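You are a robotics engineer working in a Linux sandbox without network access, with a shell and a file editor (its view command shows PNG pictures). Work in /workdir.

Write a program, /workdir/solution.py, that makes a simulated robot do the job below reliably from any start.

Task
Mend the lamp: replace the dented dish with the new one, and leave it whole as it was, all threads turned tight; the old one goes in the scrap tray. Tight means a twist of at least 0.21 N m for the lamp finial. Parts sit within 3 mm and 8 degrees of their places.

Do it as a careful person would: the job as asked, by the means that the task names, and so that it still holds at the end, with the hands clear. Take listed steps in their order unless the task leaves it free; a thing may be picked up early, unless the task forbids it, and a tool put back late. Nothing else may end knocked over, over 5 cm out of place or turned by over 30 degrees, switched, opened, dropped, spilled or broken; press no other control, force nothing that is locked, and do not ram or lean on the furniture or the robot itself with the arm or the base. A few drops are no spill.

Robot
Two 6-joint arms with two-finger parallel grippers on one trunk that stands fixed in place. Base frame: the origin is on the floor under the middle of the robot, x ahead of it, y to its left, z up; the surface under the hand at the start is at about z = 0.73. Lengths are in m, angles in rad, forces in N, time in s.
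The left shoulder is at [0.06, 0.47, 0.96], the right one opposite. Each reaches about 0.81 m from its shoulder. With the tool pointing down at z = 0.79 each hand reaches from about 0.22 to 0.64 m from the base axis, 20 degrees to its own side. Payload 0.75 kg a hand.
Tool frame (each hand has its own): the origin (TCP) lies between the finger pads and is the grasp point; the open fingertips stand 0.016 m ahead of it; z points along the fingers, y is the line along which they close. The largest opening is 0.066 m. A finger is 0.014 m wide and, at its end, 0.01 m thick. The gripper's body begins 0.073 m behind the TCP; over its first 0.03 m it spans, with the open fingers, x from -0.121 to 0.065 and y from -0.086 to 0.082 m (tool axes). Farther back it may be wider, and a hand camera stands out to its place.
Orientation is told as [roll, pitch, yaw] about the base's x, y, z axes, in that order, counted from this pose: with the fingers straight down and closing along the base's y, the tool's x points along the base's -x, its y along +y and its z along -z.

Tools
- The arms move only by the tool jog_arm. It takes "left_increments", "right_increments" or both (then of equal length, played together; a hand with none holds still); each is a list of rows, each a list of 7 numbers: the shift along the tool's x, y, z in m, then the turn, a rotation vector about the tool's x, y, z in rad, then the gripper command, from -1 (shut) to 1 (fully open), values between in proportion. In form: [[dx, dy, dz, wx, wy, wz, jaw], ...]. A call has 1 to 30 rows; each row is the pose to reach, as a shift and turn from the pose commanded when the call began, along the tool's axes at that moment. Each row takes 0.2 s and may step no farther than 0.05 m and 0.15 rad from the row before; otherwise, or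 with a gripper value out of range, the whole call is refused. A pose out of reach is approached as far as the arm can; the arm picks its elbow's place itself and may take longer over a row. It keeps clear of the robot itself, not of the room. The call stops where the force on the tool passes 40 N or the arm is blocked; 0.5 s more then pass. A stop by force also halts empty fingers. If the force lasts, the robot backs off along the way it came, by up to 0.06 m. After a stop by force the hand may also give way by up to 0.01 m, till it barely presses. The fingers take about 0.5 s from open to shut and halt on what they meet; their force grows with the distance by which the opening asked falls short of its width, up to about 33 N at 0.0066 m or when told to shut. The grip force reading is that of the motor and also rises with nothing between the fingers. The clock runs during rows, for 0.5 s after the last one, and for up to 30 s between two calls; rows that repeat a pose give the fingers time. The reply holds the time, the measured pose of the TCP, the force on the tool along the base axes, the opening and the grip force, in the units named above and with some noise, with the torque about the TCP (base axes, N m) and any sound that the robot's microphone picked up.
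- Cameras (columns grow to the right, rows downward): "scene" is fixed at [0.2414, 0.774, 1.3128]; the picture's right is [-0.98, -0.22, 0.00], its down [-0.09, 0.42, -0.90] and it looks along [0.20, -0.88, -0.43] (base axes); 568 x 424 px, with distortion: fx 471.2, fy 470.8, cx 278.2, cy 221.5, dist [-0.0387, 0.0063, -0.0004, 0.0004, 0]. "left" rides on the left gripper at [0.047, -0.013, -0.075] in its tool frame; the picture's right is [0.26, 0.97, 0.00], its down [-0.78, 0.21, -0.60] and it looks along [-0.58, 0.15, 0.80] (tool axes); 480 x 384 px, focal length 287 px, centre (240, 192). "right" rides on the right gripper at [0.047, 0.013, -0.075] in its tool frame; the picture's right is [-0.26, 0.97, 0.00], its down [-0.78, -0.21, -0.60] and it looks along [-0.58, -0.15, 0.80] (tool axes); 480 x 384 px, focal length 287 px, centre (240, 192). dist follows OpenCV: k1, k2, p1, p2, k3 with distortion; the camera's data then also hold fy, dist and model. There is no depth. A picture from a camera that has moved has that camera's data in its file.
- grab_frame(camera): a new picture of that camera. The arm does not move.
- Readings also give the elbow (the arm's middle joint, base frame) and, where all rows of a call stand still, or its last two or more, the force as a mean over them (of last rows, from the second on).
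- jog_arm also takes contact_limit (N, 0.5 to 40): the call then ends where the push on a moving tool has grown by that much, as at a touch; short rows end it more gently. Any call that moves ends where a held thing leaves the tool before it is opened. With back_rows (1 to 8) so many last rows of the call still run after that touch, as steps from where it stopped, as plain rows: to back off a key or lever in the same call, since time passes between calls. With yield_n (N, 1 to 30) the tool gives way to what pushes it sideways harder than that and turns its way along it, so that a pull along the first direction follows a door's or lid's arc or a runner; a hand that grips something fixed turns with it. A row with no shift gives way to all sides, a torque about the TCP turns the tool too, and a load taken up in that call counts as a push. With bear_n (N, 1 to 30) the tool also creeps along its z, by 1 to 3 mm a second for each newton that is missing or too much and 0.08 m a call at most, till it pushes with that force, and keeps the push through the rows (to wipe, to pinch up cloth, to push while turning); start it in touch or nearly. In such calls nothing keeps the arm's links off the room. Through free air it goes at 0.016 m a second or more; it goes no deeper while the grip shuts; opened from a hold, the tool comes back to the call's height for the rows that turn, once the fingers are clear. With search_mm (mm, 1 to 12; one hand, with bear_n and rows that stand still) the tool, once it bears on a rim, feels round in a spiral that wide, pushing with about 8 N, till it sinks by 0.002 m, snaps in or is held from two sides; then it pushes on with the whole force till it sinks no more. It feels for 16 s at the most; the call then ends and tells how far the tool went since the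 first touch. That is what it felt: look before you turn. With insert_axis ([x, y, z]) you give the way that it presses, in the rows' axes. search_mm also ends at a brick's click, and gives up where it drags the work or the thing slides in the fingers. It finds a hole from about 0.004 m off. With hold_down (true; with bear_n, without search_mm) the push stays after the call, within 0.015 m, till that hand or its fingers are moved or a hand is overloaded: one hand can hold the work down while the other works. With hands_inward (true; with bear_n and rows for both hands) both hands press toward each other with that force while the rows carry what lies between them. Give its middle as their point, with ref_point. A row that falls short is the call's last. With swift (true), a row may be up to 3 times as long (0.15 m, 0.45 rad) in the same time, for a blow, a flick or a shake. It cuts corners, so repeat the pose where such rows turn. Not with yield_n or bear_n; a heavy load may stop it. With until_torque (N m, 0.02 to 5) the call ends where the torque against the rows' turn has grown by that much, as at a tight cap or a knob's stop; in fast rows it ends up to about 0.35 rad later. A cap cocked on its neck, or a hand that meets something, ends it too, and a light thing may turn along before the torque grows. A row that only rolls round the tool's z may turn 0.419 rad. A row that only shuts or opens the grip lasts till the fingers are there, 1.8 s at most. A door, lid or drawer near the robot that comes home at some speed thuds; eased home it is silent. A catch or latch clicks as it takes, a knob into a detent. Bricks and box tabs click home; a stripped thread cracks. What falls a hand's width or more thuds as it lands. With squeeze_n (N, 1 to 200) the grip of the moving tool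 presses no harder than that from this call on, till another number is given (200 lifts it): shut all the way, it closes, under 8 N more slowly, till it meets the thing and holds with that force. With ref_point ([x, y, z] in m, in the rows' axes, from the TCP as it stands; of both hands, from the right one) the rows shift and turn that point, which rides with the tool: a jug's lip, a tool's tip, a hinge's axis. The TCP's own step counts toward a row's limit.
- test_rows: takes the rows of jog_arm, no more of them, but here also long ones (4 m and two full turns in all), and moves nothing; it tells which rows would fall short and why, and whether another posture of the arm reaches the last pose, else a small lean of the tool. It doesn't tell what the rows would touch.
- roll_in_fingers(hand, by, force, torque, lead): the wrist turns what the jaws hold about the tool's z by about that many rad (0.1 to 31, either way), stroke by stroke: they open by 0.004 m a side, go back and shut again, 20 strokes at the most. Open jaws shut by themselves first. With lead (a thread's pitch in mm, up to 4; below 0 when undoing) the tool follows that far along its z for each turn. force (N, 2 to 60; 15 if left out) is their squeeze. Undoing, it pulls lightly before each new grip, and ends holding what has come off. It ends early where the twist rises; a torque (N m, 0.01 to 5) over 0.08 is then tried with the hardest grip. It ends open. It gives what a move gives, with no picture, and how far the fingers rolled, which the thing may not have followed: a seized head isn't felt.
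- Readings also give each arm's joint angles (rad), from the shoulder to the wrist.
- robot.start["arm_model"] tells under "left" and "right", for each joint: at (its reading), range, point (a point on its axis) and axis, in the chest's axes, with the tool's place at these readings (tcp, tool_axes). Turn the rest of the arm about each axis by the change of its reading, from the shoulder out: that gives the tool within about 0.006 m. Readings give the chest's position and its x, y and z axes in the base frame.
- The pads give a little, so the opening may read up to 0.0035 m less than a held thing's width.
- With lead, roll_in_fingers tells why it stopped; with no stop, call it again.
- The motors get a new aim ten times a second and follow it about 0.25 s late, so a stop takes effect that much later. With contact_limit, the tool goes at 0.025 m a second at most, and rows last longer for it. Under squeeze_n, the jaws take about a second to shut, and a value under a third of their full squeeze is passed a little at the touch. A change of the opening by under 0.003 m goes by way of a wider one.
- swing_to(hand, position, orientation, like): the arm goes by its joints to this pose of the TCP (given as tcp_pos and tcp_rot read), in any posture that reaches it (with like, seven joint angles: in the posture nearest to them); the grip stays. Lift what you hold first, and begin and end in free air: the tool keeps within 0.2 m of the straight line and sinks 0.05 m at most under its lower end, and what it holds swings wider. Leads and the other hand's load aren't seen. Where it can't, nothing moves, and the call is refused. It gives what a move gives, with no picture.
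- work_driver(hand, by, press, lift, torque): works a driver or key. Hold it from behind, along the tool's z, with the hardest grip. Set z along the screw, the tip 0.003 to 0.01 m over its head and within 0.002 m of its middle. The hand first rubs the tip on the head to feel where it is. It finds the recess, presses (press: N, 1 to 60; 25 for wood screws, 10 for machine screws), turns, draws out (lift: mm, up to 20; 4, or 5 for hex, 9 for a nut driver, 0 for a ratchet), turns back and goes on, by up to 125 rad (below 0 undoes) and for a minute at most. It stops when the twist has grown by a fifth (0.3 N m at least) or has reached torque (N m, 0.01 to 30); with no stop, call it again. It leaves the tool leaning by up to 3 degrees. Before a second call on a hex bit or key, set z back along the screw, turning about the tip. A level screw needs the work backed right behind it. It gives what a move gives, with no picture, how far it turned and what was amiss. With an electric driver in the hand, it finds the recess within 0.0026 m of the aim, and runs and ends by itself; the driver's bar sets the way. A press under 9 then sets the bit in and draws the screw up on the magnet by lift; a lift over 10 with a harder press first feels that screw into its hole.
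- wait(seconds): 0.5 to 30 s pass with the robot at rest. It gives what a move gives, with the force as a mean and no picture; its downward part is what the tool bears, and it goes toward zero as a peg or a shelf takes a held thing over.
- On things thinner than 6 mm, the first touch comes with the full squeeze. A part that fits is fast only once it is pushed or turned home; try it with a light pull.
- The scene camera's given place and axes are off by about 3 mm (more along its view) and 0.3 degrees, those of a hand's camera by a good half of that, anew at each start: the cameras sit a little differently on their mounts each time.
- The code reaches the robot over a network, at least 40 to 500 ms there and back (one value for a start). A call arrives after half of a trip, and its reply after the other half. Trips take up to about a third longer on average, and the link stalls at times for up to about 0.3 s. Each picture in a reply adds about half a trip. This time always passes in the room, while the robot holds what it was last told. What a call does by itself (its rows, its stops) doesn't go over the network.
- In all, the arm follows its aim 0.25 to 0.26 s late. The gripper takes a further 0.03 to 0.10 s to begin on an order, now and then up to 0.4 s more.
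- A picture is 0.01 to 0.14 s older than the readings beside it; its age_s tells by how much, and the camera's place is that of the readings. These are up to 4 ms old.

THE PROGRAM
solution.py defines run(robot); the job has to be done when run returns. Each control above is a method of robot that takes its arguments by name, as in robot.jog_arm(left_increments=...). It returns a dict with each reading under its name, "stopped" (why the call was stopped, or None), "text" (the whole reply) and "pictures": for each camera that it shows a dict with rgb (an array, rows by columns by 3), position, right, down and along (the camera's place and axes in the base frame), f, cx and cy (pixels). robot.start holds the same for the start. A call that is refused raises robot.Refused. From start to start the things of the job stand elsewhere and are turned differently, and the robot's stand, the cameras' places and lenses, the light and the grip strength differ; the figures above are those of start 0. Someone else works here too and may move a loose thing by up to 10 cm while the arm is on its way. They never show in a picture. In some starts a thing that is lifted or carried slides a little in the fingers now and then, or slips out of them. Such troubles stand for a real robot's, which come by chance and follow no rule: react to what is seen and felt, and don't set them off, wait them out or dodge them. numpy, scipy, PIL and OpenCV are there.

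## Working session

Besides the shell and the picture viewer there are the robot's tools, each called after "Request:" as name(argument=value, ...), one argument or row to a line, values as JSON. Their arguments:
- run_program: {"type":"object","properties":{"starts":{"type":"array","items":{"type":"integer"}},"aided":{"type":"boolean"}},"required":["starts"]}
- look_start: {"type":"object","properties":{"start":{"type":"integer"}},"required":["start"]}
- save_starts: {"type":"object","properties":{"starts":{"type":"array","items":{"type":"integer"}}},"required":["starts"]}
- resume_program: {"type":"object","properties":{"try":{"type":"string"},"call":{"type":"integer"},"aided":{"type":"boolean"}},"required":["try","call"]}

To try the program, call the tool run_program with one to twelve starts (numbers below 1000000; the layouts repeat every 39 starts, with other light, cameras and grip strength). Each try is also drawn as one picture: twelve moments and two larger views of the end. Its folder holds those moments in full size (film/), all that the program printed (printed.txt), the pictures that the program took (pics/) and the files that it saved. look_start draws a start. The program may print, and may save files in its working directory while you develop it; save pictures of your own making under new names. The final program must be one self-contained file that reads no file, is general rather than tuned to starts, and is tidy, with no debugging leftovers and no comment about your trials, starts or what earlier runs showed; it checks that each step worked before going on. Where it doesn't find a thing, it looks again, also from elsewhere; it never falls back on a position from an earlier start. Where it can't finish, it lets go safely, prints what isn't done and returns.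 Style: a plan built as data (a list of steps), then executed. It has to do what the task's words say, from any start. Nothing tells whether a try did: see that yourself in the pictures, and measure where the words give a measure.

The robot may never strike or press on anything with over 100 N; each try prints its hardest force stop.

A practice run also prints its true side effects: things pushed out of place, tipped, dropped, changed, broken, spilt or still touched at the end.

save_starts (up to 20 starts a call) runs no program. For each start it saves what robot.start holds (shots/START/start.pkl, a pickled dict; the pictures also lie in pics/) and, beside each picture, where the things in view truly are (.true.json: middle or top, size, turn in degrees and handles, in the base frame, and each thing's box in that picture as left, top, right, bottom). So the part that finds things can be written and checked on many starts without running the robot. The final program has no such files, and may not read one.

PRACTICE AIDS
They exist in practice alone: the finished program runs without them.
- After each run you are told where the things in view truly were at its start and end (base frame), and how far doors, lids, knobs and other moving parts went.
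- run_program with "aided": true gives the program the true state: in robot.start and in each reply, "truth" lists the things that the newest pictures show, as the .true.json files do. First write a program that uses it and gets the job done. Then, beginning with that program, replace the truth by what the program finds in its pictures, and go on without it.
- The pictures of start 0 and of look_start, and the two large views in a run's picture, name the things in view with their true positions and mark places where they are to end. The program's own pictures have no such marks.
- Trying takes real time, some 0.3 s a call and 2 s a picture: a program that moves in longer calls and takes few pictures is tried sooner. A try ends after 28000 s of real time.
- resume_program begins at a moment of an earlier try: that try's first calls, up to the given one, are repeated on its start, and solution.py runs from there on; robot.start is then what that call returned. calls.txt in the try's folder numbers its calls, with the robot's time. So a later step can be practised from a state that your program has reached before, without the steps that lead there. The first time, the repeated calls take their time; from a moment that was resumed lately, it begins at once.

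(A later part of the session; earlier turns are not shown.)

View /workdir/dev/sheet0.png

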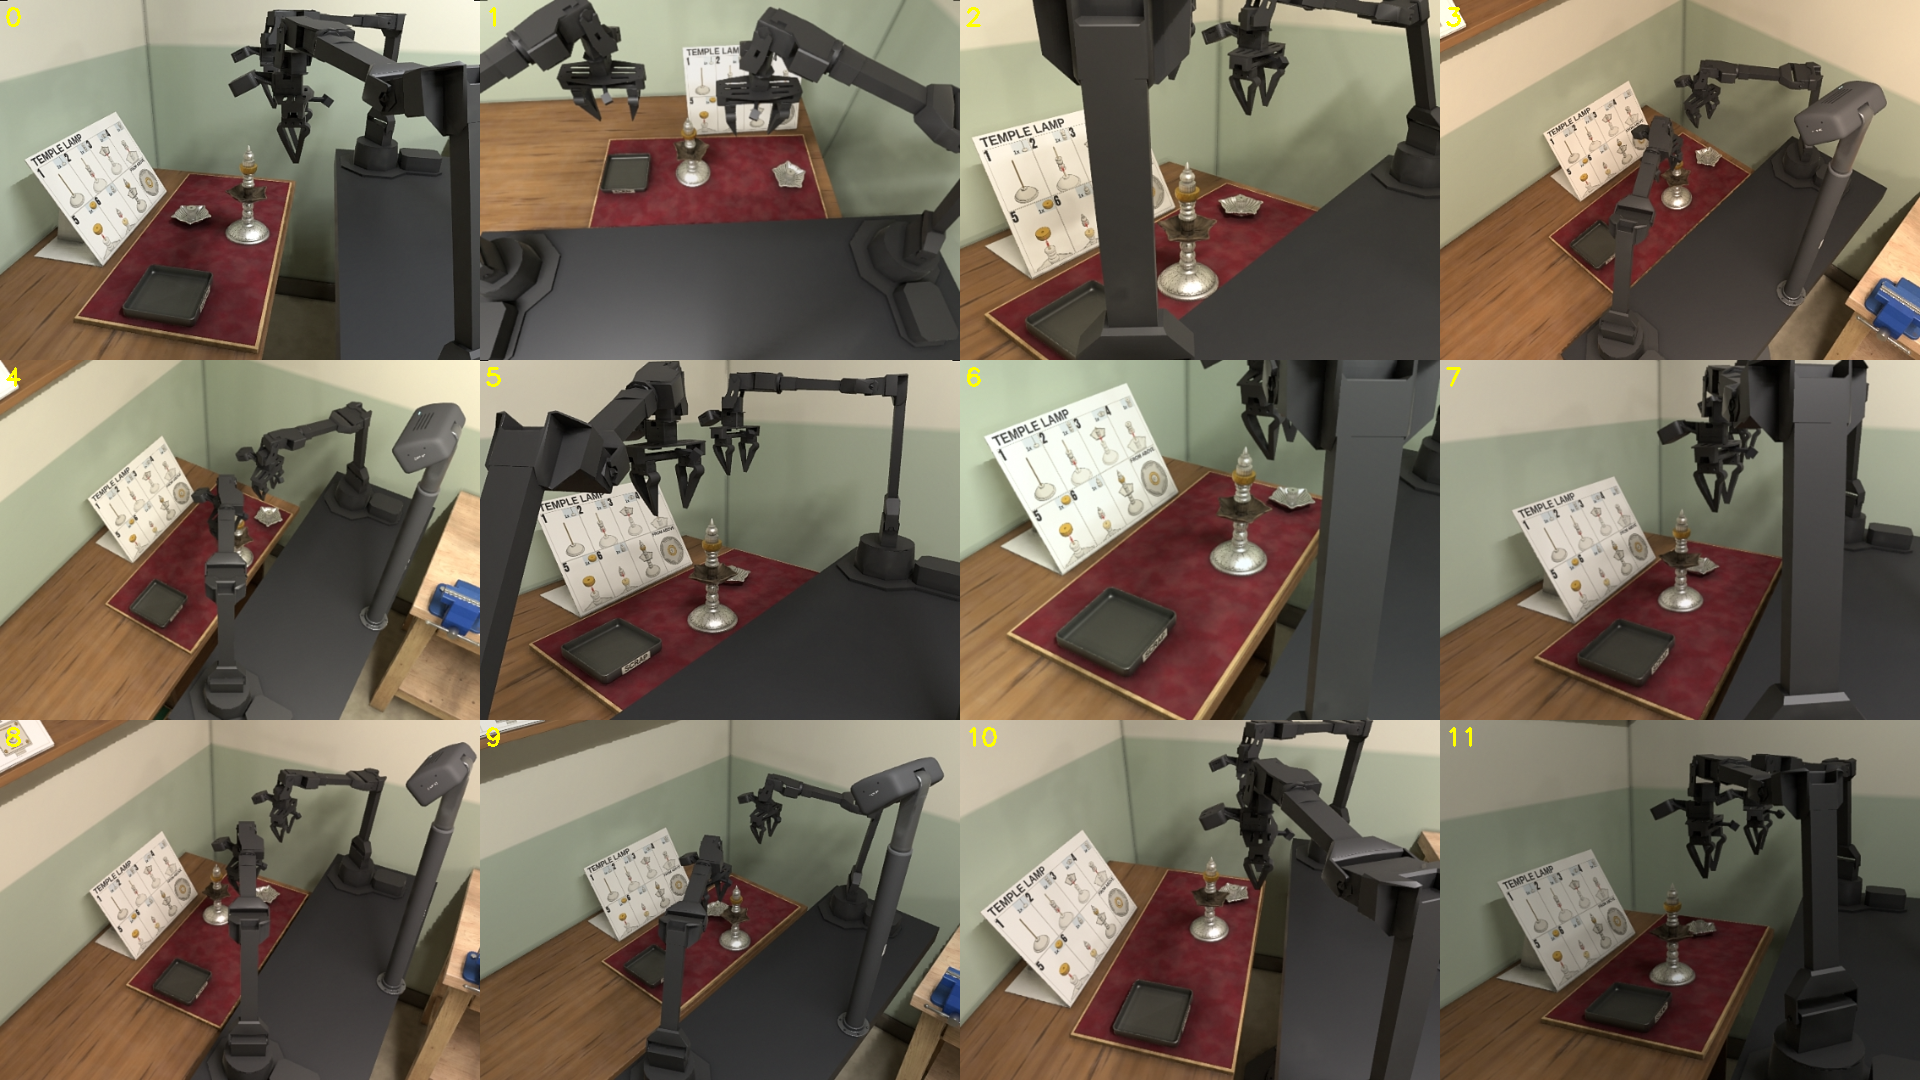

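View /workdir/dev/sheet1.png

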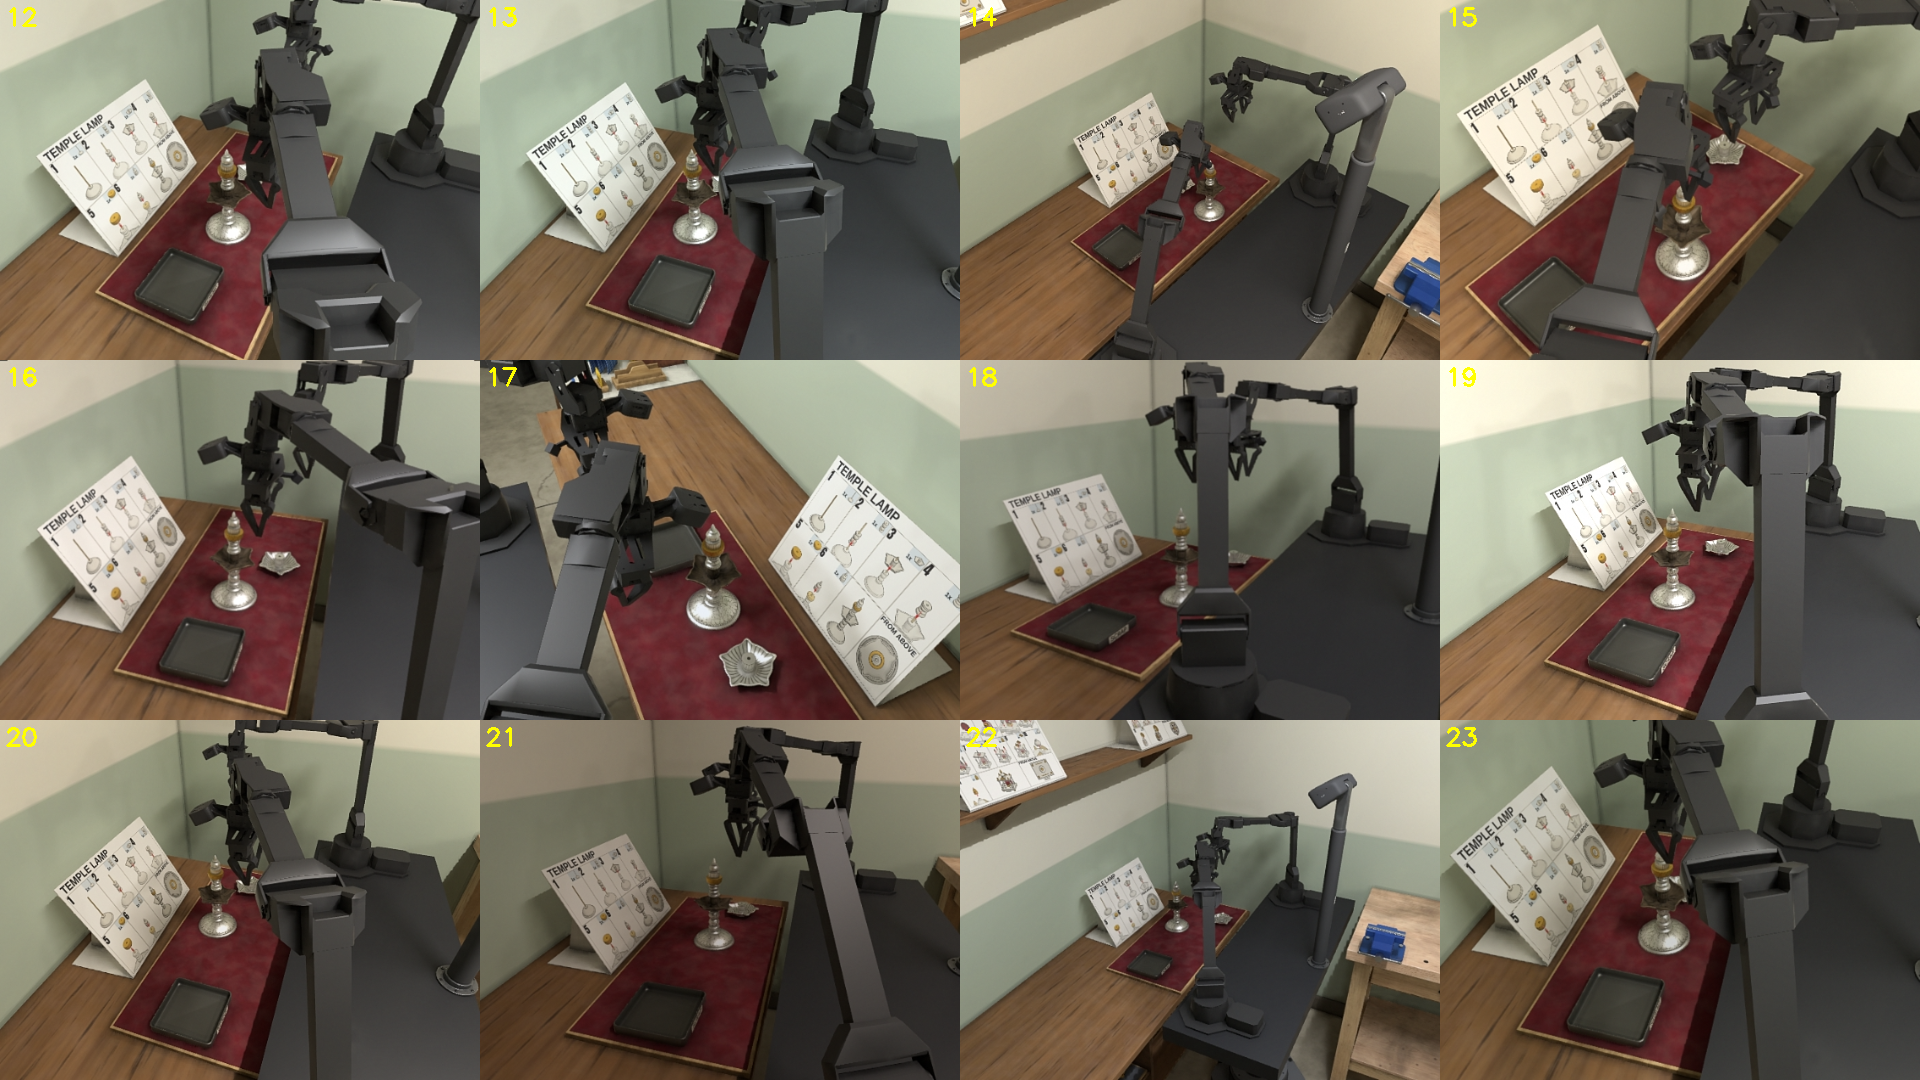

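View /workdir/dev/sheet2.png

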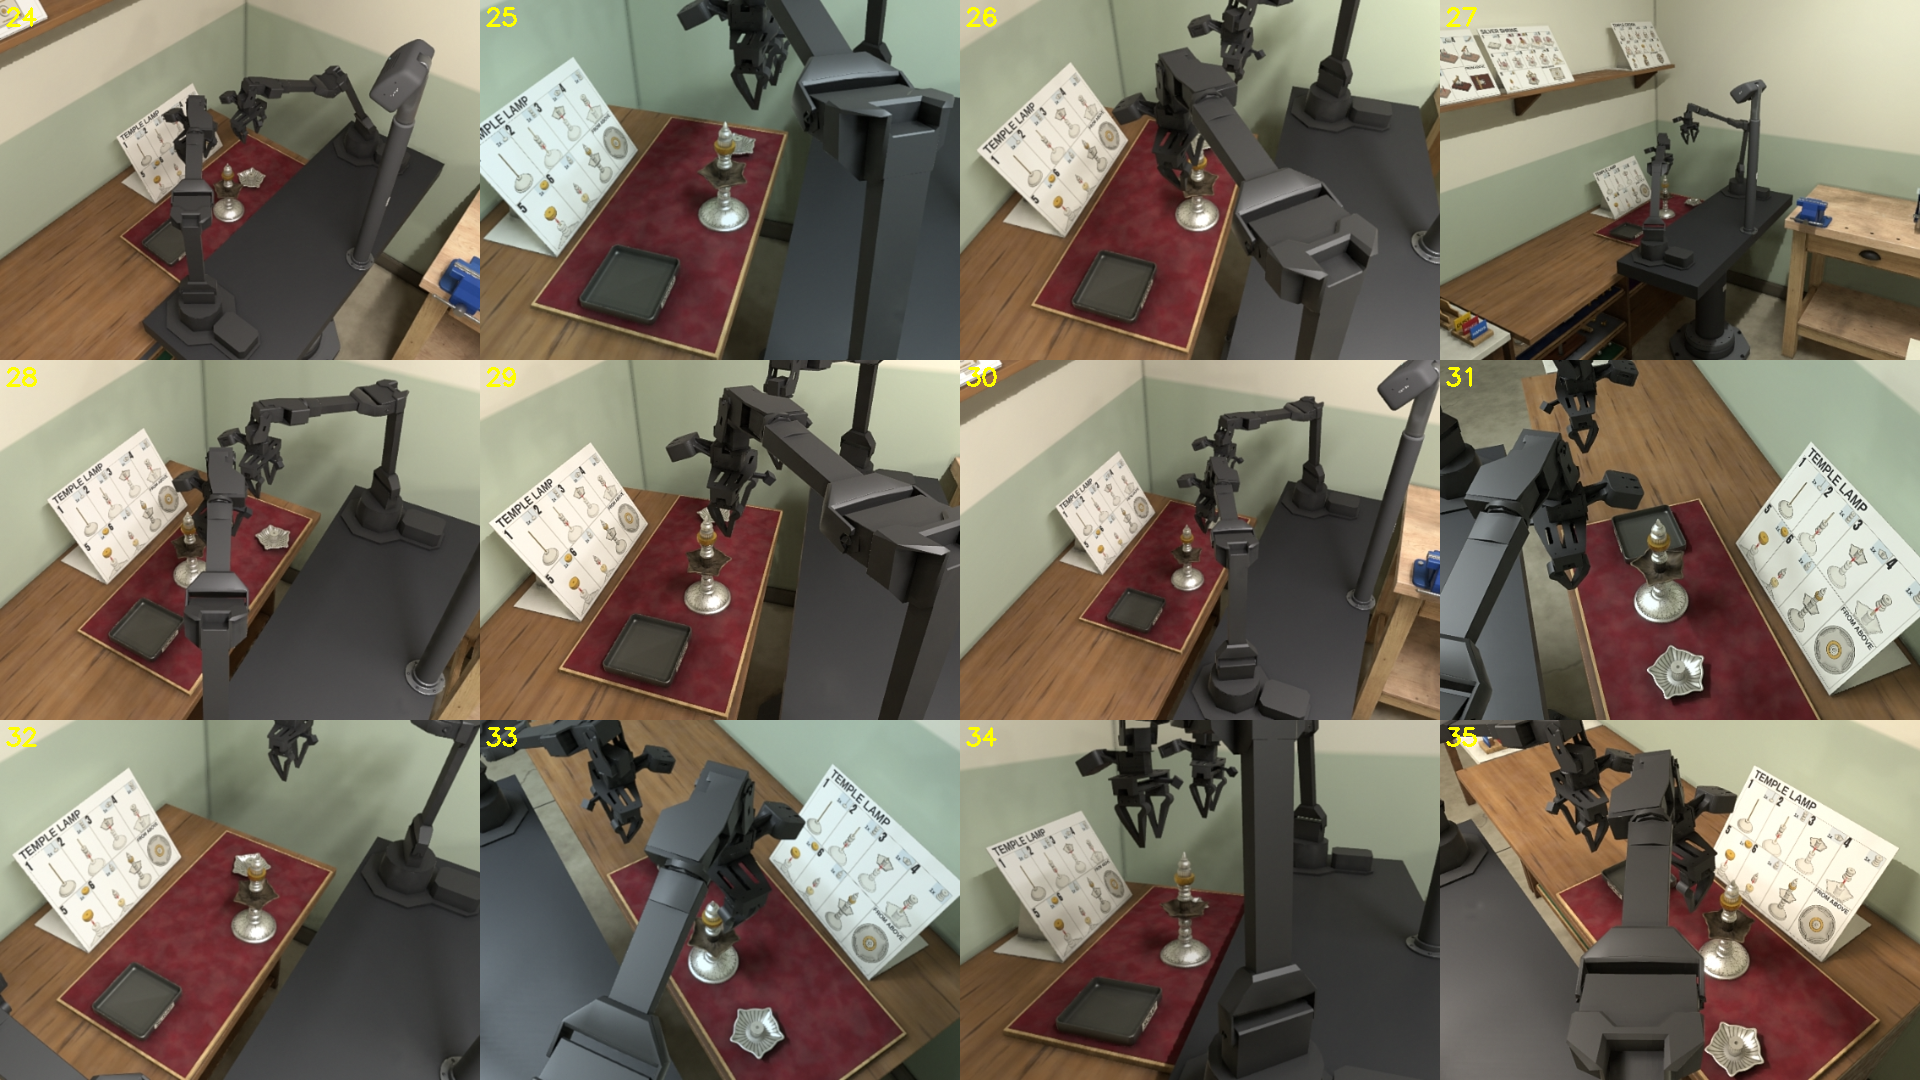

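```bash
cd /workdir; cat > dev/reach.py <<'E'
import pickle,json,numpy as np
def truth(s):
    T={}
    for c in ('left','right','scene'):
        for t in json.load(open(f'shots/{s}/pics/000_{c}.true.json'))['things']:
            if 'centre' in t: T[t['name']]=t
    return T
if __name__=='__main__':
  for s in range(39):
    T=truth(s); d=pickle.load(open(f'shots/{s}/start.pkl','rb'))
    L=np.array([.06,.47]);R=np.array([.06,-.47])
    f=lambda n,S: np.linalg.norm(np.array(T[n]['centre'][:2])-S) if n in T else np.nan
    b=np.array(T['red work board']['centre'][:2]) if 'red work board' in T else np.array([np.nan]*2)
    print(s,'lamp R %.3f L %.3f | dish R %.3f | tray R %.3f L %.3f'%(f('lamp foot',R),f('lamp foot',L),f('dish',R),f('scrap tray',R),f('scrap tray',L)),'lamp-board',(np.array(T['lamp foot']['centre'][:2])-b).round(3),'dish-board',(np.array(T['dish']['centre'][:2])-b).round(3), d['left_tcp_pos'],d['right_tcp_pos'], T.get('leaflet',''))
E
python3 dev/reach.py
cat > solution.py <<'E'
import numpy as np, time, os, sys
from scipy.spatial.transform import Rotation as Rot
R0=np.diag([-1.,1,-1])
def run(robot):
    print(os.getcwd(), os.listdir('.'), os.path.exists('/workdir/dev'), sys.version)
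    print([a for a in dir(robot) if not a.startswith('__')])
    t=time.time()
    r=robot.jog_arm(right_increments=[[0,0,-0.01,0,0,0,1]])
    print(time.time()-t, r.keys(), r['pictures'].keys()); print(r['text'])
    t=time.time()
    r=robot.swing_to(hand='left',position=[0.30,0.25,1.1],orientation=[0,0,0])
    print(time.time()-t,r['text'])
    # card
    r=robot.swing_to(hand='right',position=[0.55,-0.2,1.02],orientation=[0,-0.3,0])
    print(r['text'])
    t=time.time()
    r=robot.grab_frame(camera='right'); print(time.time()-t,r['text'])
    r=robot.swing_to(hand='right',position=[0.58,-0.12,1.0],orientation=[0,-0.3,0.0])
    r=robot.grab_frame(camera='right')
    r=robot.swing_to(hand='right',position=[0.58,-0.28,1.0],orientation=[0,-0.3,0.0])
    r=robot.grab_frame(camera='right')
    r=robot.swing_to(hand='right',position=[0.53,-0.2,0.86],orientation=[0,0,0.78])
    r=robot.grab_frame(camera='right')
    r=robot.swing_to(hand='right',position=[0.40,-0.30,1.0],orientation=[0,0,0.78])
    for z,d,p in ((0.96,0.10,-0.96),(0.90,0.10,-0.96),(0.82,0.10,-0.96),(0.96,0.05,-0.96)):
        r=robot.swing_to(hand='right',position=[0.403-d*0.707,-0.126-d*0.707,z],orientation=[0,p,0.785])
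        print(r['text'])
        r=robot.grab_frame(camera='right')
        if z==0.82: robot.swing_to(hand='right',position=[0.403-d*0.707,-0.126-d*0.707,0.96],orientation=[0,p,0.785])
    robot.grab_frame(camera='scene')
E
```

```text
0 lamp R 0.486 L 0.688 | dish R 0.596 | tray R 0.775 L 0.548 lamp-board [-0.096 -0.011] dish-board [ 0.071 -0.047] [0.2772, 0.0801, 1.0679] [0.3648, -0.2789, 1.0692] 
1 lamp R 0.619 L 0.556 | dish R 0.367 | tray R 0.814 L 0.411 lamp-board [0.015 0.051] dish-board [-0.022 -0.269] [0.304, 0.1809, 1.1066] [0.2667, -0.1101, 1.0978] 
2 lamp R 0.627 L 0.439 | dish R 0.428 | tray R 0.834 L 0.336 lamp-board [-0.037  0.072] dish-board [ 0.052 -0.239] [0.2667, 0.2328, 1.1674] [0.2805, -0.0671, 1.0679] 
3 lamp R 0.475 L 0.645 | dish R 0.363 | tray R 0.803 L 0.420 lamp-board [-0.043 -0.075] dish-board [-0.004 -0.311] [0.2845, 0.0463, 1.067] [0.3536, -0.2226, 1.0684] 
4 lamp R 0.500 L 0.590 | dish R 0.324 | tray R 0.845 L 0.448 lamp-board [-0.11 -0.05] dish-board [-0.115 -0.287] [0.2731, 0.0942, 1.0682] [0.2625, -0.1208, 1.0686] 
5 lamp R 0.424 L 0.672 | dish R 0.392 | tray R 0.654 L 0.518 lamp-board [-0.063  0.045] dish-board [ 0.036 -0.154] [0.2875, 0.0199, 1.067] [0.4114, -0.3325, 1.0688] {'name': 'leaflet', 'centre': [0.707, -0.17, 0.863], 'size': [0.42, 0.193, 0.265], 'yaw': -88.0, 'tilt': 0, 'foot_top_z': [0.73, 0.995], 'box': [69, 140, 252, 304]}
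6 lamp R 0.530 L 0.605 | dish R 0.341 | tray R 0.827 L 0.451 lamp-board [-0.069 -0.025] dish-board [-0.079 -0.301] [0.2763, 0.0831, 1.0678] [0.3086, -0.1726, 1.1151] 
7 lamp R 0.554 L 0.620 | dish R 0.447 | tray R 0.761 L 0.446 lamp-board [0.011 0.032] dish-board [ 0.032 -0.15 ] [0.2741, 0.09, 1.0683] [0.3094, -0.1706, 1.108] 
8 lamp R 0.559 L 0.714 | dish R 0.355 | tray R 0.803 L 0.420 lamp-board [ 0.081 -0.079] dish-board [-0.036 -0.264] [0.2806, 0.0679, 1.0936] [0.2812, -0.2153, 1.1215] 
9 lamp R 0.425 L 0.682 | dish R 0.498 | tray R 0.741 L 0.518 lamp-board [-0.111 -0.025] dish-board [ 0.049 -0.113] [0.2833, 0.0536, 1.0672] [0.3539, -0.3241, 1.1126] 
10 lamp R 0.511 L 0.653 | dish R 0.356 | tray R 0.816 L 0.456 lamp-board [-0.045 -0.057] dish-board [-0.088 -0.242] [0.2727, 0.095, 1.0679] [0.3323, -0.2531, 1.0691] 
11 lamp R 0.635 L 0.573 | dish R 0.450 | tray R 0.812 L 0.472 lamp-board [-0.014  0.083] dish-board [ 0.01  -0.226] [0.3179, 0.1537, 1.0687] [0.2678, -0.108, 1.0682] 
12 lamp R 0.532 L 0.700 | dish R 0.439 | tray R 0.700 L 0.551 lamp-board [0.    0.066] dish-board [ 0.024 -0.155] [0.2846, 0.0487, 1.0675] [0.353, -0.2916, 1.0951] 
13 lamp R 0.536 L 0.624 | dish R 0.382 | tray R 0.691 L 0.444 lamp-board [0.046 0.072] dish-board [ 0.017 -0.119] [0.283, 0.0577, 1.0675] [0.3059, -0.1753, 1.0688] {'name': 'leaflet', 'centre': [0.68, -0.122, 0.863], 'size': [0.42, 0.193, 0.265], 'yaw': -91.0, 'tilt': 0, 'foot_top_z': [0.73, 0.995], 'box': [54, 97, 232, 298]}
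14 lamp R 0.409 L 0.714 | dish R 0.531 | tray R 0.754 L 0.505 lamp-board [-0.102 -0.074] dish-board [ 0.072 -0.104] [0.2879, 0.0134, 1.0669] [0.3859, -0.3749, 1.0695] 
15 lamp R 0.506 L 0.589 | dish R 0.413 | tray R 0.796 L 0.485 lamp-board [-0.113  0.015] dish-board [ 0.002 -0.288] [0.2837, 0.0528, 1.0673] [0.3089, -0.1711, 1.0685] 
16 lamp R 0.593 L 0.578 | dish R 0.419 | tray R 0.767 L 0.444 lamp-board [0.006 0.076] dish-board [-0.083 -0.074] [0.3186, 0.1526, 1.0679] [0.2665, -0.1112, 1.0685] 
17 lamp R 0.707 L 0.562 | dish R 0.584 | tray R 0.872 L 0.427 lamp-board [0.038 0.066] dish-board [ 0.041 -0.1  ] [0.2995, 0.1883, 1.0901] [0.2868, -0.0345, 1.0669] 
18 lamp R 0.568 L 0.561 | dish R 0.342 | tray R 0.827 L 0.467 lamp-board [-0.077  0.03 ] dish-board [-0.095 -0.27 ] [0.2693, 0.1066, 1.1041] [0.2636, -0.1184, 1.0684] 
19 lamp R 0.550 L 0.585 | dish R 0.315 | tray R 0.740 L 0.409 lamp-board [0.028 0.052] dish-board [-0.016 -0.241] [0.2766, 0.0831, 1.0675] [0.3186, -0.1522, 1.0684] {'name': 'leaflet', 'centre': [0.672, -0.204, 0.863], 'size': [0.42, 0.193, 0.265], 'yaw': -89.0, 'tilt': 0, 'foot_top_z': [0.73, 0.995], 'box': [123, 114, 264, 272]}
20 lamp R 0.505 L 0.685 | dish R 0.343 | tray R 0.741 L 0.408 lamp-board [ 0.07  -0.043] dish-board [ 0.022 -0.253] [0.2847, 0.0485, 1.0673] [0.4235, -0.3762, 1.0689] 
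21 lamp R 0.471 L 0.690 | dish R 0.319 | tray R 0.758 L 0.439 lamp-board [-0.005 -0.062] dish-board [-0.045 -0.266] [0.2882, 0.0121, 1.0669] [0.3366, -0.248, 1.0895] 
22 lamp R 0.582 L 0.733 | dish R 0.357 | tray R 0.808 L 0.461 lamp-board [ 0.07  -0.065] dish-board [-0.108 -0.202] [0.2836, 0.0537, 1.0677] [0.3518, -0.225, 1.0688] 
23 lamp R 0.488 L 0.605 | dish R 0.362 | tray R 0.690 L 0.446 lamp-board [-0.013  0.06 ] dish-board [-0.016 -0.104] [0.2854, 0.0414, 1.0668] [0.3359, -0.2486, 1.0694] {'name': 'leaflet', 'centre': [0.655, -0.142, 0.863], 'size': [0.42, 0.193, 0.265], 'yaw': -90.0, 'tilt': 0, 'foot_top_z': [0.73, 0.995], 'box': [11, 54, 208, 291]}
24 lamp R 0.581 L 0.482 | dish R 0.448 | tray R 0.834 L 0.345 lamp-board [-0.043  0.024] dish-board [-0.014 -0.148] [0.2798, 0.2172, 1.146] [0.2862, -0.0375, 1.0674] {'name': 'leaflet', 'centre': [0.659, -0.002, 0.863], 'size': [0.42, 0.193, 0.265], 'yaw': -88.0, 'tilt': 0, 'foot_top_z': [0.73, 0.995], 'box': [137, 98, 264, 240]}
25 lamp R 0.550 L 0.546 | dish R 0.378 | tray R 0.823 L 0.452 lamp-board [-0.099  0.025] dish-board [-0.063 -0.242] [0.2706, 0.1025, 1.1152] [0.2732, -0.0935, 1.0678] 
26 lamp R 0.540 L 0.561 | dish R 0.407 | tray R 0.827 L 0.456 lamp-board [-0.104  0.01 ] dish-board [-0.022 -0.276] [0.3168, 0.156, 1.0684] [0.3039, -0.179, 1.0692] 
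27 lamp R 0.472 L 0.669 | dish R 0.282 | tray R 0.758 L 0.448 lamp-board [-0.026 -0.044] dish-board [-0.091 -0.265] [0.2869, 0.0291, 1.0669] [0.3056, -0.2856, 1.1728] 
28 lamp R 0.580 L 0.677 | dish R 0.314 | tray R 0.757 L 0.509 lamp-board [0.023 0.043] dish-board [-0.123 -0.2  ] [0.2824, 0.0586, 1.0968] [0.3125, -0.1651, 1.0688] 
29 lamp R 0.615 L 0.536 | dish R 0.438 | tray R 0.816 L 0.470 lamp-board [-0.056  0.085] dish-board [ 0.014 -0.257] [0.317, 0.1563, 1.0683] [0.2677, -0.1084, 1.0684] 
30 lamp R 0.597 L 0.536 | dish R 0.370 | tray R 0.825 L 0.466 lamp-board [-0.08   0.066] dish-board [-0.071 -0.264] [0.2712, 0.0994, 1.0686] [0.3178, -0.1547, 1.0683] 
31 lamp R 0.639 L 0.577 | dish R 0.490 | tray R 0.815 L 0.475 lamp-board [-0.012  0.082] dish-board [-0.034 -0.099] [0.351, 0.2269, 1.0684] [0.2763, -0.0819, 1.0675] 
32 lamp R 0.402 L 0.721 | dish R 0.415 | tray R nan L nan lamp-board [nan nan] dish-board [nan nan] [0.3969, 0.4691, 1.1225] [0.3587, -0.3456, 1.1279] 
33 lamp R 0.429 L 0.720 | dish R 0.317 | tray R 0.700 L 0.551 lamp-board [-0.078 -0.002] dish-board [-0.091 -0.196] [0.2883, 0.0113, 1.067] [0.3097, -0.2815, 1.1639] 
34 lamp R 0.541 L 0.512 | dish R 0.392 | tray R 0.790 L 0.368 lamp-board [-0.052  0.032] dish-board [ 0.014 -0.206] [0.31, 0.1691, 1.0687] [0.2721, -0.0938, 1.0677] 
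35 lamp R 0.526 L 0.742 | dish R 0.316 | tray R 0.769 L 0.492 lamp-board [ 0.026 -0.057] dish-board [-0.105 -0.24 ] [0.283, 0.0568, 1.0676] [0.2971, -0.1904, 1.0937] 
36 lamp R 0.566 L 0.571 | dish R 0.460 | tray R 0.783 L 0.489 lamp-board [-0.073  0.073] dish-board [ 0.014 -0.177] [0.2734, 0.0948, 1.1128] [0.2701, -0.1023, 1.1038] 
37 lamp R 0.391 L 0.674 | dish R 0.403 | tray R nan L nan lamp-board [nan nan] dish-board [nan nan] [0.3952, 0.47, 1.0354] [0.2882, -0.3039, 1.1874] 
38 lamp R 0.569 L 0.660 | dish R 0.318 | tray R 0.726 L 0.527 lamp-board [0.005 0.082] dish-board [-0.107 -0.18 ] [0.2739, 0.0925, 1.0686] [0.3399, -0.2427, 1.0694] 
```

Request:
run_program(
  starts=[0],
  aided=true,
)

```text
start 0: the program crashed; ended at 5 s after 5 calls; force stops 0; side effects: none; picture: runs/004_start0/film.png
truly, at the start (base frame, m): lamp foot middle [0.403, -0.126, 0.847], turned -45.0 degrees; long stem middle [0.403, -0.126, 0.818], turned -45.0 degrees; dish middle [0.57, -0.162, 0.765], turned -94.0 degrees; short stem middle [0.403, -0.126, 0.905], turned -45.0 degrees; lotus collar middle [0.403, -0.126, 0.932], turned -45.0 degrees; lamp finial middle [0.403, -0.126, 0.967], turned -45.0 degrees; dented dish middle [0.403, -0.126, 0.867], turned -45.0 degrees; scrap tray top [0.512, 0.16, 0.749], turned -90.0 degrees; red work board middle [0.499, -0.115, 0.737], turned -90.0 degrees; scrap tray middle [0.512, 0.16, 0.757], turned -90.0 degrees
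truly, at the end (base frame, m): lamp foot middle [0.403, -0.126, 0.847], turned -45.0 degrees; long stem middle [0.403, -0.126, 0.818], turned -45.0 degrees; dish middle [0.57, -0.162, 0.765], turned -94.0 degrees; short stem middle [0.403, -0.126, 0.905], turned -45.0 degrees; lotus collar middle [0.403, -0.126, 0.932], turned -45.0 degrees; lamp finial middle [0.403, -0.126, 0.967], turned -45.0 degrees; dented dish middle [0.403, -0.126, 0.867], turned -45.0 degrees; scrap tray top [0.512, 0.16, 0.749], turned -90.0 degrees; red work board middle [0.499, -0.115, 0.737], turned -90.0 degrees; leaflet middle [0.814, -0.133, 0.863], turned -90.0 degrees; scrap tray middle [0.512, 0.16, 0.757], turned -90.0 degrees

right_tcp_rot: [-0.012, 0.014, 0.001]
right_wrist_force: [-3.0, -1.3, -3.9]
right_wrist_torque: [0.05, -0.21, 0.03]
right_width: 0.066
right_grasp_force: 0.0
right_joint angles: [0.562, 0.01, 0.0, 1.504, -0.002, 1.646, 0.559]
right_elbow: [0.1145, -0.4358, 1.2582]
right joints allow a turn about the tool's z of: [2.443, -3.491]
chest position: [0.0, -0.0, 0.96]
chest axes: [[1.0, 0.0, 0.0], [0.0, 1.0, 0.0], [0.0, 0.0, 1.0]]
0.846360445022583 time_s: 2.7
left_tcp_pos: [0.3018, 0.248, 1.093]
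left_tcp_rot: [0.017, 0.017, 0.003]
left_wrist_force: [4.7, -4.7, 3.2]
left_wrist_torque: [0.12, 0.09, 0.03]
left_width: 0.066
left_grasp_force: 0.0
left_joint angles: [0.744, -0.082, 0.0, 1.557, 0.0, 1.691, 0.747]
left_elbow: [0.0833, 0.4478, 1.2619]
right_tcp_pos: [0.3639, -0.2795, 1.0769]
right_tcp_rot: [-0.01, 0.014, 0.001]
right_wrist_force: [-2.9, -2.5, -4.8]
right_wrist_torque: [0.09, -0.2, -0.01]
right_width: 0.066
right_grasp_force: 0.1
right_joint angles: [0.562, 0.01, 0.0, 1.503, -0.002, 1.646, 0.559]
right_elbow: [0.1145, -0.4358, 1.2582]
chest position: [0.0, -0.0, 0.96]
chest axes: [[1.0, 0.0, 0.0], [0.0, 1.0, 0.0], [0.0, 0.0, 1.0]]
time_s: 4.4
left_tcp_pos: [0.3014, 0.2484, 1.0927]
left_tcp_rot: [0.017, 0.017, 0.003]
left_wrist_force: [5.8, -5.4, 2.3]
left_wrist_torque: [0.15, 0.07, 0.01]
left_width: 0.066
left_grasp_force: 0.1
left_joint angles: [0.744, -0.084, 0.0, 1.56, 0.0, 1.691, 0.745]
left_elbow: [0.0833, 0.4478, 1.2619]
right_tcp_pos: [0.5465, -0.2019, 1.0107]
right_tcp_rot: [-0.009, -0.274, 0.003]
right_wrist_force: [-10.1, -6.2, -2.7]
right_wrist_torque: [-0.05, 0.23, -0.03]
right_width: 0.066
right_grasp_force: 0.1
right_joint angles: [0.557, 0.564, 0.0, 0.937, -0.152, 1.414, 0.56]
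right_elbow: [0.2365, -0.3599, 1.1816]
chest position: [0.0, -0.0, 0.96]
chest axes: [[1.0, 0.0, 0.0], [0.0, 1.0, 0.0], [0.0, 0.0, 1.0]]
0.8754551410675049 taken
Traceback (most recent call last):
  File "solution.py", line 18, in run
    r=robot.swing_to(hand='right',position=[0.58,-0.12,1.0],orientation=[0,-0.3,0.0])
Refused: it found no way there; nothing moved
```

```bash
cd /workdir; ls -R runs/004_start0; head -c 1500 runs/004_start0/printed.txt; cat runs/004_start0/calls.txt; cat runs/004_start0/pics/*right*.json
```

```text
runs/004_start0:
calls.txt
film
film.png
pics
printed.txt
solution.py

runs/004_start0/film:
00_0s.png
01_0s.png
02_0s.png
03_5s.png
04_5s.png
05_5s.png
06_5s.png
07_5s.png
08_5s.png
09_5s.png
10_5s.png
11_5s.png

runs/004_start0/pics:
000_left.json
000_left.png
000_right.json
000_right.png
000_scene.json
000_scene.png
004_right.json
004_right.png
/workdir/runs/004_start0 ['.link', 'solution.py', 'printed.txt', 'pics'] True 3.13.15 (main, Aug  5 2026, 12:25:43) [GCC 15.3.0]
['Refused', '_answer', '_n', 'start']
0.6539156436920166 dict_keys(['stopped', 'text', 'time_s', 'left_tcp_pos', 'left_tcp_rot', 'left_wrist_force', 'left_wrist_torque', 'left_width', 'left_grasp_force', 'left_joint angles', 'left_elbow', 'right_tcp_pos', 'right_tcp_rot', 'right_wrist_force', 'right_wrist_torque', 'right_width', 'right_grasp_force', 'right_joint angles', 'right_elbow', "right joints allow a turn about the tool's z of", 'chest position', 'chest axes', 'truth', 'pictures']) dict_keys([])
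time_s: 1.0
left_tcp_pos: [0.2776, 0.0803, 1.0679]
left_tcp_rot: [0.014, 0.007, -0.002]
left_wrist_force: [-1.1, 1.6, -1.9]
left_wrist_torque: [-0.09, 0.02, -0.02]
left_width: 0.066
left_grasp_force: 0.0
left_joint angles: [1.061, 0.326, 0.0, 1.103, 0.0, 1.728, 1.059]
left_elbow: [0.1348, 0.339, 1.2228]
right_tcp_pos: [0.3638, -0.2796, 1.0764]
right_tcp_rot: [-0.012, 0.014, 0.001]
right_wrist_force: [-3.0, -1.3, -3.9]
right_wrist_torque: [0.05, -0.21, 0.03]
right_width: 0.066
right_grasp_force: 0.0
right_joint angles: [0.562, 0.01, 0.0, 1.504, -0.002, 1.646, 0.559]
right_elbow: [0.1145, -0.4358, 1.2582]
right joints allow a turn about the tool's z of: [2.443, -3.491]
chest position: [0.0, -0.0, 0.96]
chest axes: [[1.0, 0.0, 0.0], [0.0, 1.0, 0.0], [0.0, 0.0, 1.0]]
0.846360445022583 time_s: 2.7
left_tcp_pos: [0.3018, 0.248, 1.093]
left_tcp_rot: [0.017, 1 1.0 s jog_arm
2 2.7 s swing_to
3 4.4 s swing_to
4 4.8 s grab_frame
{"position": [0.3187, -0.2658, 1.1451], "right": [0.2545, 0.967, -0.0115], "down": [0.7825, -0.199, 0.59], "along": [0.5682, -0.1592, -0.8073], "f": 287.0, "cx": 240.0, "cy": 192.0, "age_s": 0.031}{"position": [0.4819, -0.1887, 1.0709], "right": [0.245, 0.9675, 0.0618], "down": [0.5847, -0.1983, 0.7866], "along": [0.7734, -0.1566, -0.6144], "f": 287.0, "cx": 240.0, "cy": 192.0, "age_s": 0.049}
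```

```bash
cd /workdir; cat > dev/kin.py <<'E'
import numpy as np
from scipy.spatial.transform import Rotation as Rot
R0=np.diag([-1.,1,-1])
def rpy2R(o): return Rot.from_euler('xyz',o).as_matrix()@R0
def R2rpy(R): return Rot.from_matrix(R@R0).as_euler('xyz')
def rv(v): return Rot.from_rotvec(v).as_matrix()
def lg(R): return Rot.from_matrix(R).as_rotvec()
def toolR(heading,tilt,spin=0.0):
    """tilt from straight down toward heading"""
    return rv([0,0,heading])@rv([0,-tilt,0])@R0@rv([0,0,spin])
class Kin:
    def __init__(s,start,side):
        m=start['arm_model'][side]; s.at=np.array(m['at']); s.rng=np.array(m['range'])
        c=np.array(start['chest position']); s.pt=np.array(m['point'])+c; s.ax=np.array(m['axis'])
        s.tcp=np.array(m['tcp'])+c; U,_,V=np.linalg.svd(np.array(m['tool_axes']).T); s.R=U@V
        s.sh=s.pt[1]
    def fk(s,q,jac=False):
        R=np.eye(3);t=np.zeros(3);P=[];A=[]
        for i in range(7):
            P.append(R@s.pt[i]+t);A.append(R@s.ax[i])
            if i==2: continue
            Ri=rv(s.ax[i]/np.linalg.norm(s.ax[i])*(q[i]-s.at[i]))
            t=R@(s.pt[i]-Ri@s.pt[i])+t;R=R@Ri
        p=R@s.tcp+t
        if jac:
            J=np.array([np.r_[np.cross(a,p-x),a] for a,x in zip(A,P)]).T
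            return p,R@s.R,J,np.array(P)
        return p,R@s.R
    def ik(s,p,R,q):
        q=np.array(q,float)
        for _ in range(100):
            p0,Rr,J,_=s.fk(q,True); e=np.r_[p-p0,lg(R@Rr.T)*0.2]; J=J.copy();J[3:]*=0.2
            if np.linalg.norm(e)<1e-5: break
            dq=J.T@np.linalg.solve(J@J.T+1e-4*np.eye(6),e); dq*=min(1,0.3/np.abs(dq).max())
            q=np.clip(q+dq,s.rng[:,0],s.rng[:,1])
        return q,np.linalg.norm(e)
class Arm:
    def __init__(s,robot,side):
        s.robot=robot;s.side=side;s.kin=Kin(robot.start,side);s.r=robot.start;s.jaw=1.0
        s.cp=s.p.copy();s.cR=s.R.copy()
    p=property(lambda s:np.array(s.r[s.side+'_tcp_pos']))
    R=property(lambda s:rpy2R(s.r[s.side+'_tcp_rot']))
    q=property(lambda s:np.array(s.r[s.side+'_joint angles']))
    def show(s,tag=''):
        r=s.r;h=s.side
        print(tag,h[0],'t',r['time_s'],'p',r[h+'_tcp_pos'],'err',((s.p-s.cp)*1000).round(1),np.degrees(lg(s.R@s.cR.T)).round(1),'F',r[h+'_wrist_force'],'T',r[h+'_wrist_torque'],'w',r[h+'_width'],r[h+'_grasp_force'],'stop',r['stopped'])
    def go(s,p,R=None,jaw=None,step=0.03,turn=0.1,hold=0,**kw):
        R=s.cR if R is None else R; p=np.array(p,float)
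        if jaw is not None: s.jaw=jaw
        while True:
            d=s.cR.T@(p-s.cp);w=lg(s.cR.T@R)
            n=max(1,int(np.ceil(max(np.linalg.norm(d)/step,np.linalg.norm(w)/turn)-1e-9)))
            m=min(n,30-hold)
            rows=[[*(d*k/n),*(w*k/n),s.jaw] for k in range(1,m+1)]
            rows+=[rows[-1]]*hold
            s.r=s.robot.jog_arm(**{s.side+'_increments':[[float(x) for x in r] for r in rows]},**kw)
            if s.r['stopped']:
                s.cp=s.p.copy();s.cR=s.R.copy();return s.r
            s.cp=s.cp+s.cR@d*m/n;s.cR=s.cR@rv(w*m/n)
            if m==n: return s.r
    def swing(s,p,R):
        s.r=s.robot.swing_to(hand=s.side,position=list(map(float,p)),orientation=list(map(float,R2rpy(R))))
        s.cp=np.array(p,float);s.cR=R
    def pic(s):
        return s.robot.grab_frame(camera=s.side)['pictures'][s.side]
E
cat > solution.py <<'E'
import sys; sys.path.insert(0,'/workdir/dev')
from kin import *
def run(robot):
    a=Arm(robot,'right'); b=Arm(robot,'left')
    b.go([0.3,0.3,1.1])
    for p,R in (([0.55,-0.2,1.05],toolR(0,0.3)),([0.62,-0.26,0.97],toolR(0,0.35)),([0.60,-0.16,0.97],toolR(0.3,0.45)),([0.60,-0.14,0.97],toolR(0.5,0.5))):
        a.go(p,R);a.show();a.pic()
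    a.go([0.55,-0.18,0.9],toolR(0.5,0));a.show();a.pic()
    a.go([0.57,-0.162,0.82],toolR(0.5,0));a.show();a.pic()
    a.go([0.57,-0.25,1.0]);a.go([0.33,-0.25,1.03],toolR(0.785,0))
    for z,d,p in ((0.98,0.10,0.8),(0.90,0.09,0.8),(0.83,0.09,0.8),(0.96,0.05,0.96)):
        a.go([0.403-d*0.707,-0.126-d*0.707,z],toolR(0.785,p));a.show();a.pic()
        if z==0.83: a.go(a.cp+[0,0,0.13])
    a.go(a.cp+[0,0,0.08]);a.go([0.403,-0.126,1.03],toolR(0.785,0));a.show();a.pic()
    r=robot.grab_frame(camera='scene')
    print(r['truth'])
E
```

```text
(no output)
```

Request:
run_program(
  starts=[0],
  aided=true,
)

```text
start 0: the program ran to its end; ended at 38 s after 28 calls; force stops 0; side effects: none; picture: runs/005_start0/film.png
truly, at the start (base frame, m): lamp foot middle [0.403, -0.126, 0.847], turned -45.0 degrees; long stem middle [0.403, -0.126, 0.818], turned -45.0 degrees; dish middle [0.57, -0.162, 0.765], turned -94.0 degrees; short stem middle [0.403, -0.126, 0.905], turned -45.0 degrees; lotus collar middle [0.403, -0.126, 0.932], turned -45.0 degrees; lamp finial middle [0.403, -0.126, 0.967], turned -45.0 degrees; dented dish middle [0.403, -0.126, 0.867], turned -45.0 degrees; scrap tray top [0.512, 0.16, 0.749], turned -90.0 degrees; red work board middle [0.499, -0.115, 0.737], turned -90.0 degrees; scrap tray middle [0.512, 0.16, 0.757], turned -90.0 degrees
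truly, at the end (base frame, m): lamp foot middle [0.403, -0.126, 0.847], turned -45.0 degrees; long stem middle [0.403, -0.126, 0.818], turned -45.0 degrees; dish middle [0.57, -0.162, 0.765], turned -94.0 degrees; short stem middle [0.403, -0.126, 0.905], turned -45.0 degrees; lotus collar middle [0.403, -0.126, 0.932], turned -45.0 degrees; lamp finial middle [0.403, -0.126, 0.967], turned -45.0 degrees; dented dish middle [0.403, -0.126, 0.867], turned -45.0 degrees; scrap tray top [0.512, 0.16, 0.749], turned -90.0 degrees; red work board middle [0.499, -0.115, 0.737], turned -90.0 degrees; scrap tray middle [0.512, 0.16, 0.757], turned -90.0 degrees; leaflet middle [0.814, -0.133, 0.863], turned -90.0 degrees
1 stop None
 r t 13.7 p [0.5501, -0.1793, 0.8998] err [ 0.1  0.7 -0.2] [-0.   0.  -0.2] F [-12.5, -7.5, -2.2] T [0.01, -0.19, 0.0] w 0.066 0.0 stop None
 r t 15.8 p [0.5699, -0.1657, 0.8194] err [-0.1 -3.7 -0.6] [-0.3  0.5 -0.1] F [-13.0, -7.8, 0.9] T [-0.16, 0.14, -0.01] w 0.066 0.0 stop None
 r t 23.9 p [0.3326, -0.1959, 0.9787] err [ 0.3  0.8 -1.3] [-0.5 -0.   0.3] F [4.2, 4.7, -0.2] T [-0.17, 0.08, 0.05] w 0.066 0.0 stop None
 r t 26.0 p [0.3402, -0.188, 0.9049] err [0.8 1.6 4.9] [ 0.3 -0.3  0.2] F [0.2, 0.6, 4.3] T [-0.1, 0.11, -0.05] w 0.066 0.1 stop None
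 r t 28.0 p [0.3407, -0.1867, 0.8353] err [1.3 2.9 5.3] [ 0.3 -0.4  0.3] F [1.4, 0.4, 2.9] T [-0.12, 0.08, 0.05] w 0.066 0.1 stop None
 r t 31.8 p [0.3644, -0.1637, 0.9587] err [-3.3 -2.4 -1.3] [-0.6  0.5  0. ] F [-3.7, -4.1, 0.5] T [-0.16, 0.11, 0.08] w 0.066 0.0 stop None
 r t 36.6 p [0.4018, -0.128, 0.9697] err [ -1.2  -2.  -60.3] [ 0.1 -0.1  0.1] F [-6.3, -7.1, -2.4] T [0.15, -0.06, -0.01] w 0.066 0.0 stop None
[{'name': 'lamp foot', 'centre': [0.403, -0.126, 0.847], 'size': [0.116, 0.116, 0.204], 'yaw': -45.0, 'tilt': 0, 'foot_top_z': [0.745, 0.948]}, {'name': 'long stem', 'centre': [0.403, -0.126, 0.818], 'size': [0.03, 0.03, 0.058], 'yaw': -45.0, 'tilt': 0, 'foot_top_z': [0.789, 0.847]}, {'name': 'dish', 'centre': [0.57, -0.162, 0.765], 'size': [0.104, 0.099, 0.04], 'yaw': -94.0, 'tilt': 0, 'foot_top_z': [0.745, 0.785]}, {'name': 'short stem', 'centre': [0.403, -0.126, 0.905], 'size': [0.03, 0.03, 0.036], 'yaw': -45.0, 'tilt': 0, 'foot_top_z': [0.887, 0.923]}, {'name': 'lotus collar', 'centre': [0.403, -0.126, 0.932], 'size': [0.043, 0.043, 0.018], 'yaw': -45.0, 'tilt': 0, 'foot_top_z': [0.923, 0.941]}, {'name': 'lamp finial', 'centre': [0.403, -0.126, 0.967], 'size': [0.029, 0.029, 0.052], 'yaw': -45.0, 'tilt': 0, 'foot_top_z': [0.941, 0.993]}, {'name': 'dented dish', 'centre': [0.403, -0.126, 0.867], 'size': [0.104, 0.099, 0.04], 'yaw': -45.0, 'tilt': 0, 'foot_top_z': [0.847, 0.887]}, {'name': 'scrap tray', 'top': [0.512, 0.16, 0.749], 'size': [0.144, 0.144], 'yaw': -90.0}, {'name': 'red work board', 'centre': [0.499, -0.115, 0.737], 'size': [0.74, 0.37, 0.015], 'yaw': -90.0, 'tilt': 0, 'foot_top_z': [0.73, 0.745]}, {'name': 'scrap tray', 'centre': [0.512, 0.16, 0.757], 'size': [0.15, 0.15, 0.024], 'yaw': -90.0, 'tilt': 0, 'foot_top_z': [0.745, 0.769]}, {'name':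 'leaflet', 'centre': [0.814, -0.133, 0.863], 'size': [0.42, 0.193, 0.265], 'yaw': -90.0, 'tilt': 0, 'foot_top_z': [0.73, 0.995]}]
```

```bash
cd /workdir; cat > dev/sheet.py <<'E'
import sys,glob,cv2,numpy as np,os
def sheet(files,out,cols=4,w=480,h=384):
    ims=[]
    for f in files:
        im=cv2.imread(f) if isinstance(f,str) else f
        im=cv2.resize(im,(w,h),interpolation=cv2.INTER_AREA if im.shape[1]>w else cv2.INTER_CUBIC)
        if isinstance(f,str): cv2.putText(im,os.path.basename(f)[:-4],(3,14),0,0.5,(0,255,255),1)
        ims.append(im)
    while len(ims)%cols: ims.append(ims[0]*0)
    cv2.imwrite(out,np.vstack([np.hstack(ims[i:i+cols]) for i in range(0,len(ims),cols)]))
if __name__=='__main__':
    fs=[f for f in sys.argv[2:] if '/000_' not in f]
    sheet(fs,'/workdir/dev/s.png',int(sys.argv[1]))
E
python3 dev/sheet.py 4 runs/005_start0/pics/*.png; head -12 runs/005_start0/printed.txt | cut -c1-250
```

```text
 r t 4.7 p [0.5487, -0.2016, 1.0488] err [-1.3 -1.6 -1.2] [-0.1  0.4 -0.3] F [-10.7, -7.8, -6.1] T [0.19, -0.12, 0.03] w 0.066 0.1 stop None
 r t 7.1 p [0.6193, -0.26, 0.9741] err [-0.7 -0.   4.1] [ 0.1  0.1 -0.2] F [0.9, 0.6, 3.9] T [-0.15, 0.15, -0.05] w 0.066 0.0 stop None
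 r t 9.3 p [0.5984, -0.1611, 0.9691] err [-1.6 -1.1 -0.9] [-0.5  0.7 -0.4] F [-11.1, -7.2, -1.3] T [-0.09, 0.03, -0.04] w 0.066 0.0 stop None
 r t 11.3 p [0.5995, -0.1404, 0.9663] err [-0.5 -0.4 -3.7] [-0.4  0.7 -0.1] F [0.8, -0.1, 1.2] T [-0.16, 0.11, 0.0] w 0.066 0.1 stop None
 r t 13.7 p [0.5501, -0.1793, 0.8998] err [ 0.1  0.7 -0.2] [-0.   0.  -0.2] F [-12.5, -7.5, -2.2] T [0.01, -0.19, 0.0] w 0.066 0.0 stop None
 r t 15.8 p [0.5699, -0.1657, 0.8194] err [-0.1 -3.7 -0.6] [-0.3  0.5 -0.1] F [-13.0, -7.8, 0.9] T [-0.16, 0.14, -0.01] w 0.066 0.0 stop None
 r t 23.9 p [0.3326, -0.1959, 0.9787] err [ 0.3  0.8 -1.3] [-0.5 -0.   0.3] F [4.2, 4.7, -0.2] T [-0.17, 0.08, 0.05] w 0.066 0.0 stop None
 r t 26.0 p [0.3402, -0.188, 0.9049] err [0.8 1.6 4.9] [ 0.3 -0.3  0.2] F [0.2, 0.6, 4.3] T [-0.1, 0.11, -0.05] w 0.066 0.1 stop None
 r t 28.0 p [0.3407, -0.1867, 0.8353] err [1.3 2.9 5.3] [ 0.3 -0.4  0.3] F [1.4, 0.4, 2.9] T [-0.12, 0.08, 0.05] w 0.066 0.1 stop None
 r t 31.8 p [0.3644, -0.1637, 0.9587] err [-3.3 -2.4 -1.3] [-0.6  0.5  0. ] F [-3.7, -4.1, 0.5] T [-0.16, 0.11, 0.08] w 0.066 0.0 stop None
 r t 36.6 p [0.4018, -0.128, 0.9697] err [ -1.2  -2.  -60.3] [ 0.1 -0.1  0.1] F [-6.3, -7.1, -2.4] T [0.15, -0.06, -0.01] w 0.066 0.0 stop None
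[{'name': 'lamp foot', 'centre': [0.403, -0.126, 0.847], 'size': [0.116, 0.116, 0.204], 'yaw': -45.0, 'tilt': 0, 'foot_top_z': [0.745, 0.948]}, {'name': 'long stem', 'centre': [0.403, -0.126, 0.818], 'size': [0.03, 0.03, 0.058], 'yaw': -45.0, 'tilt':
```

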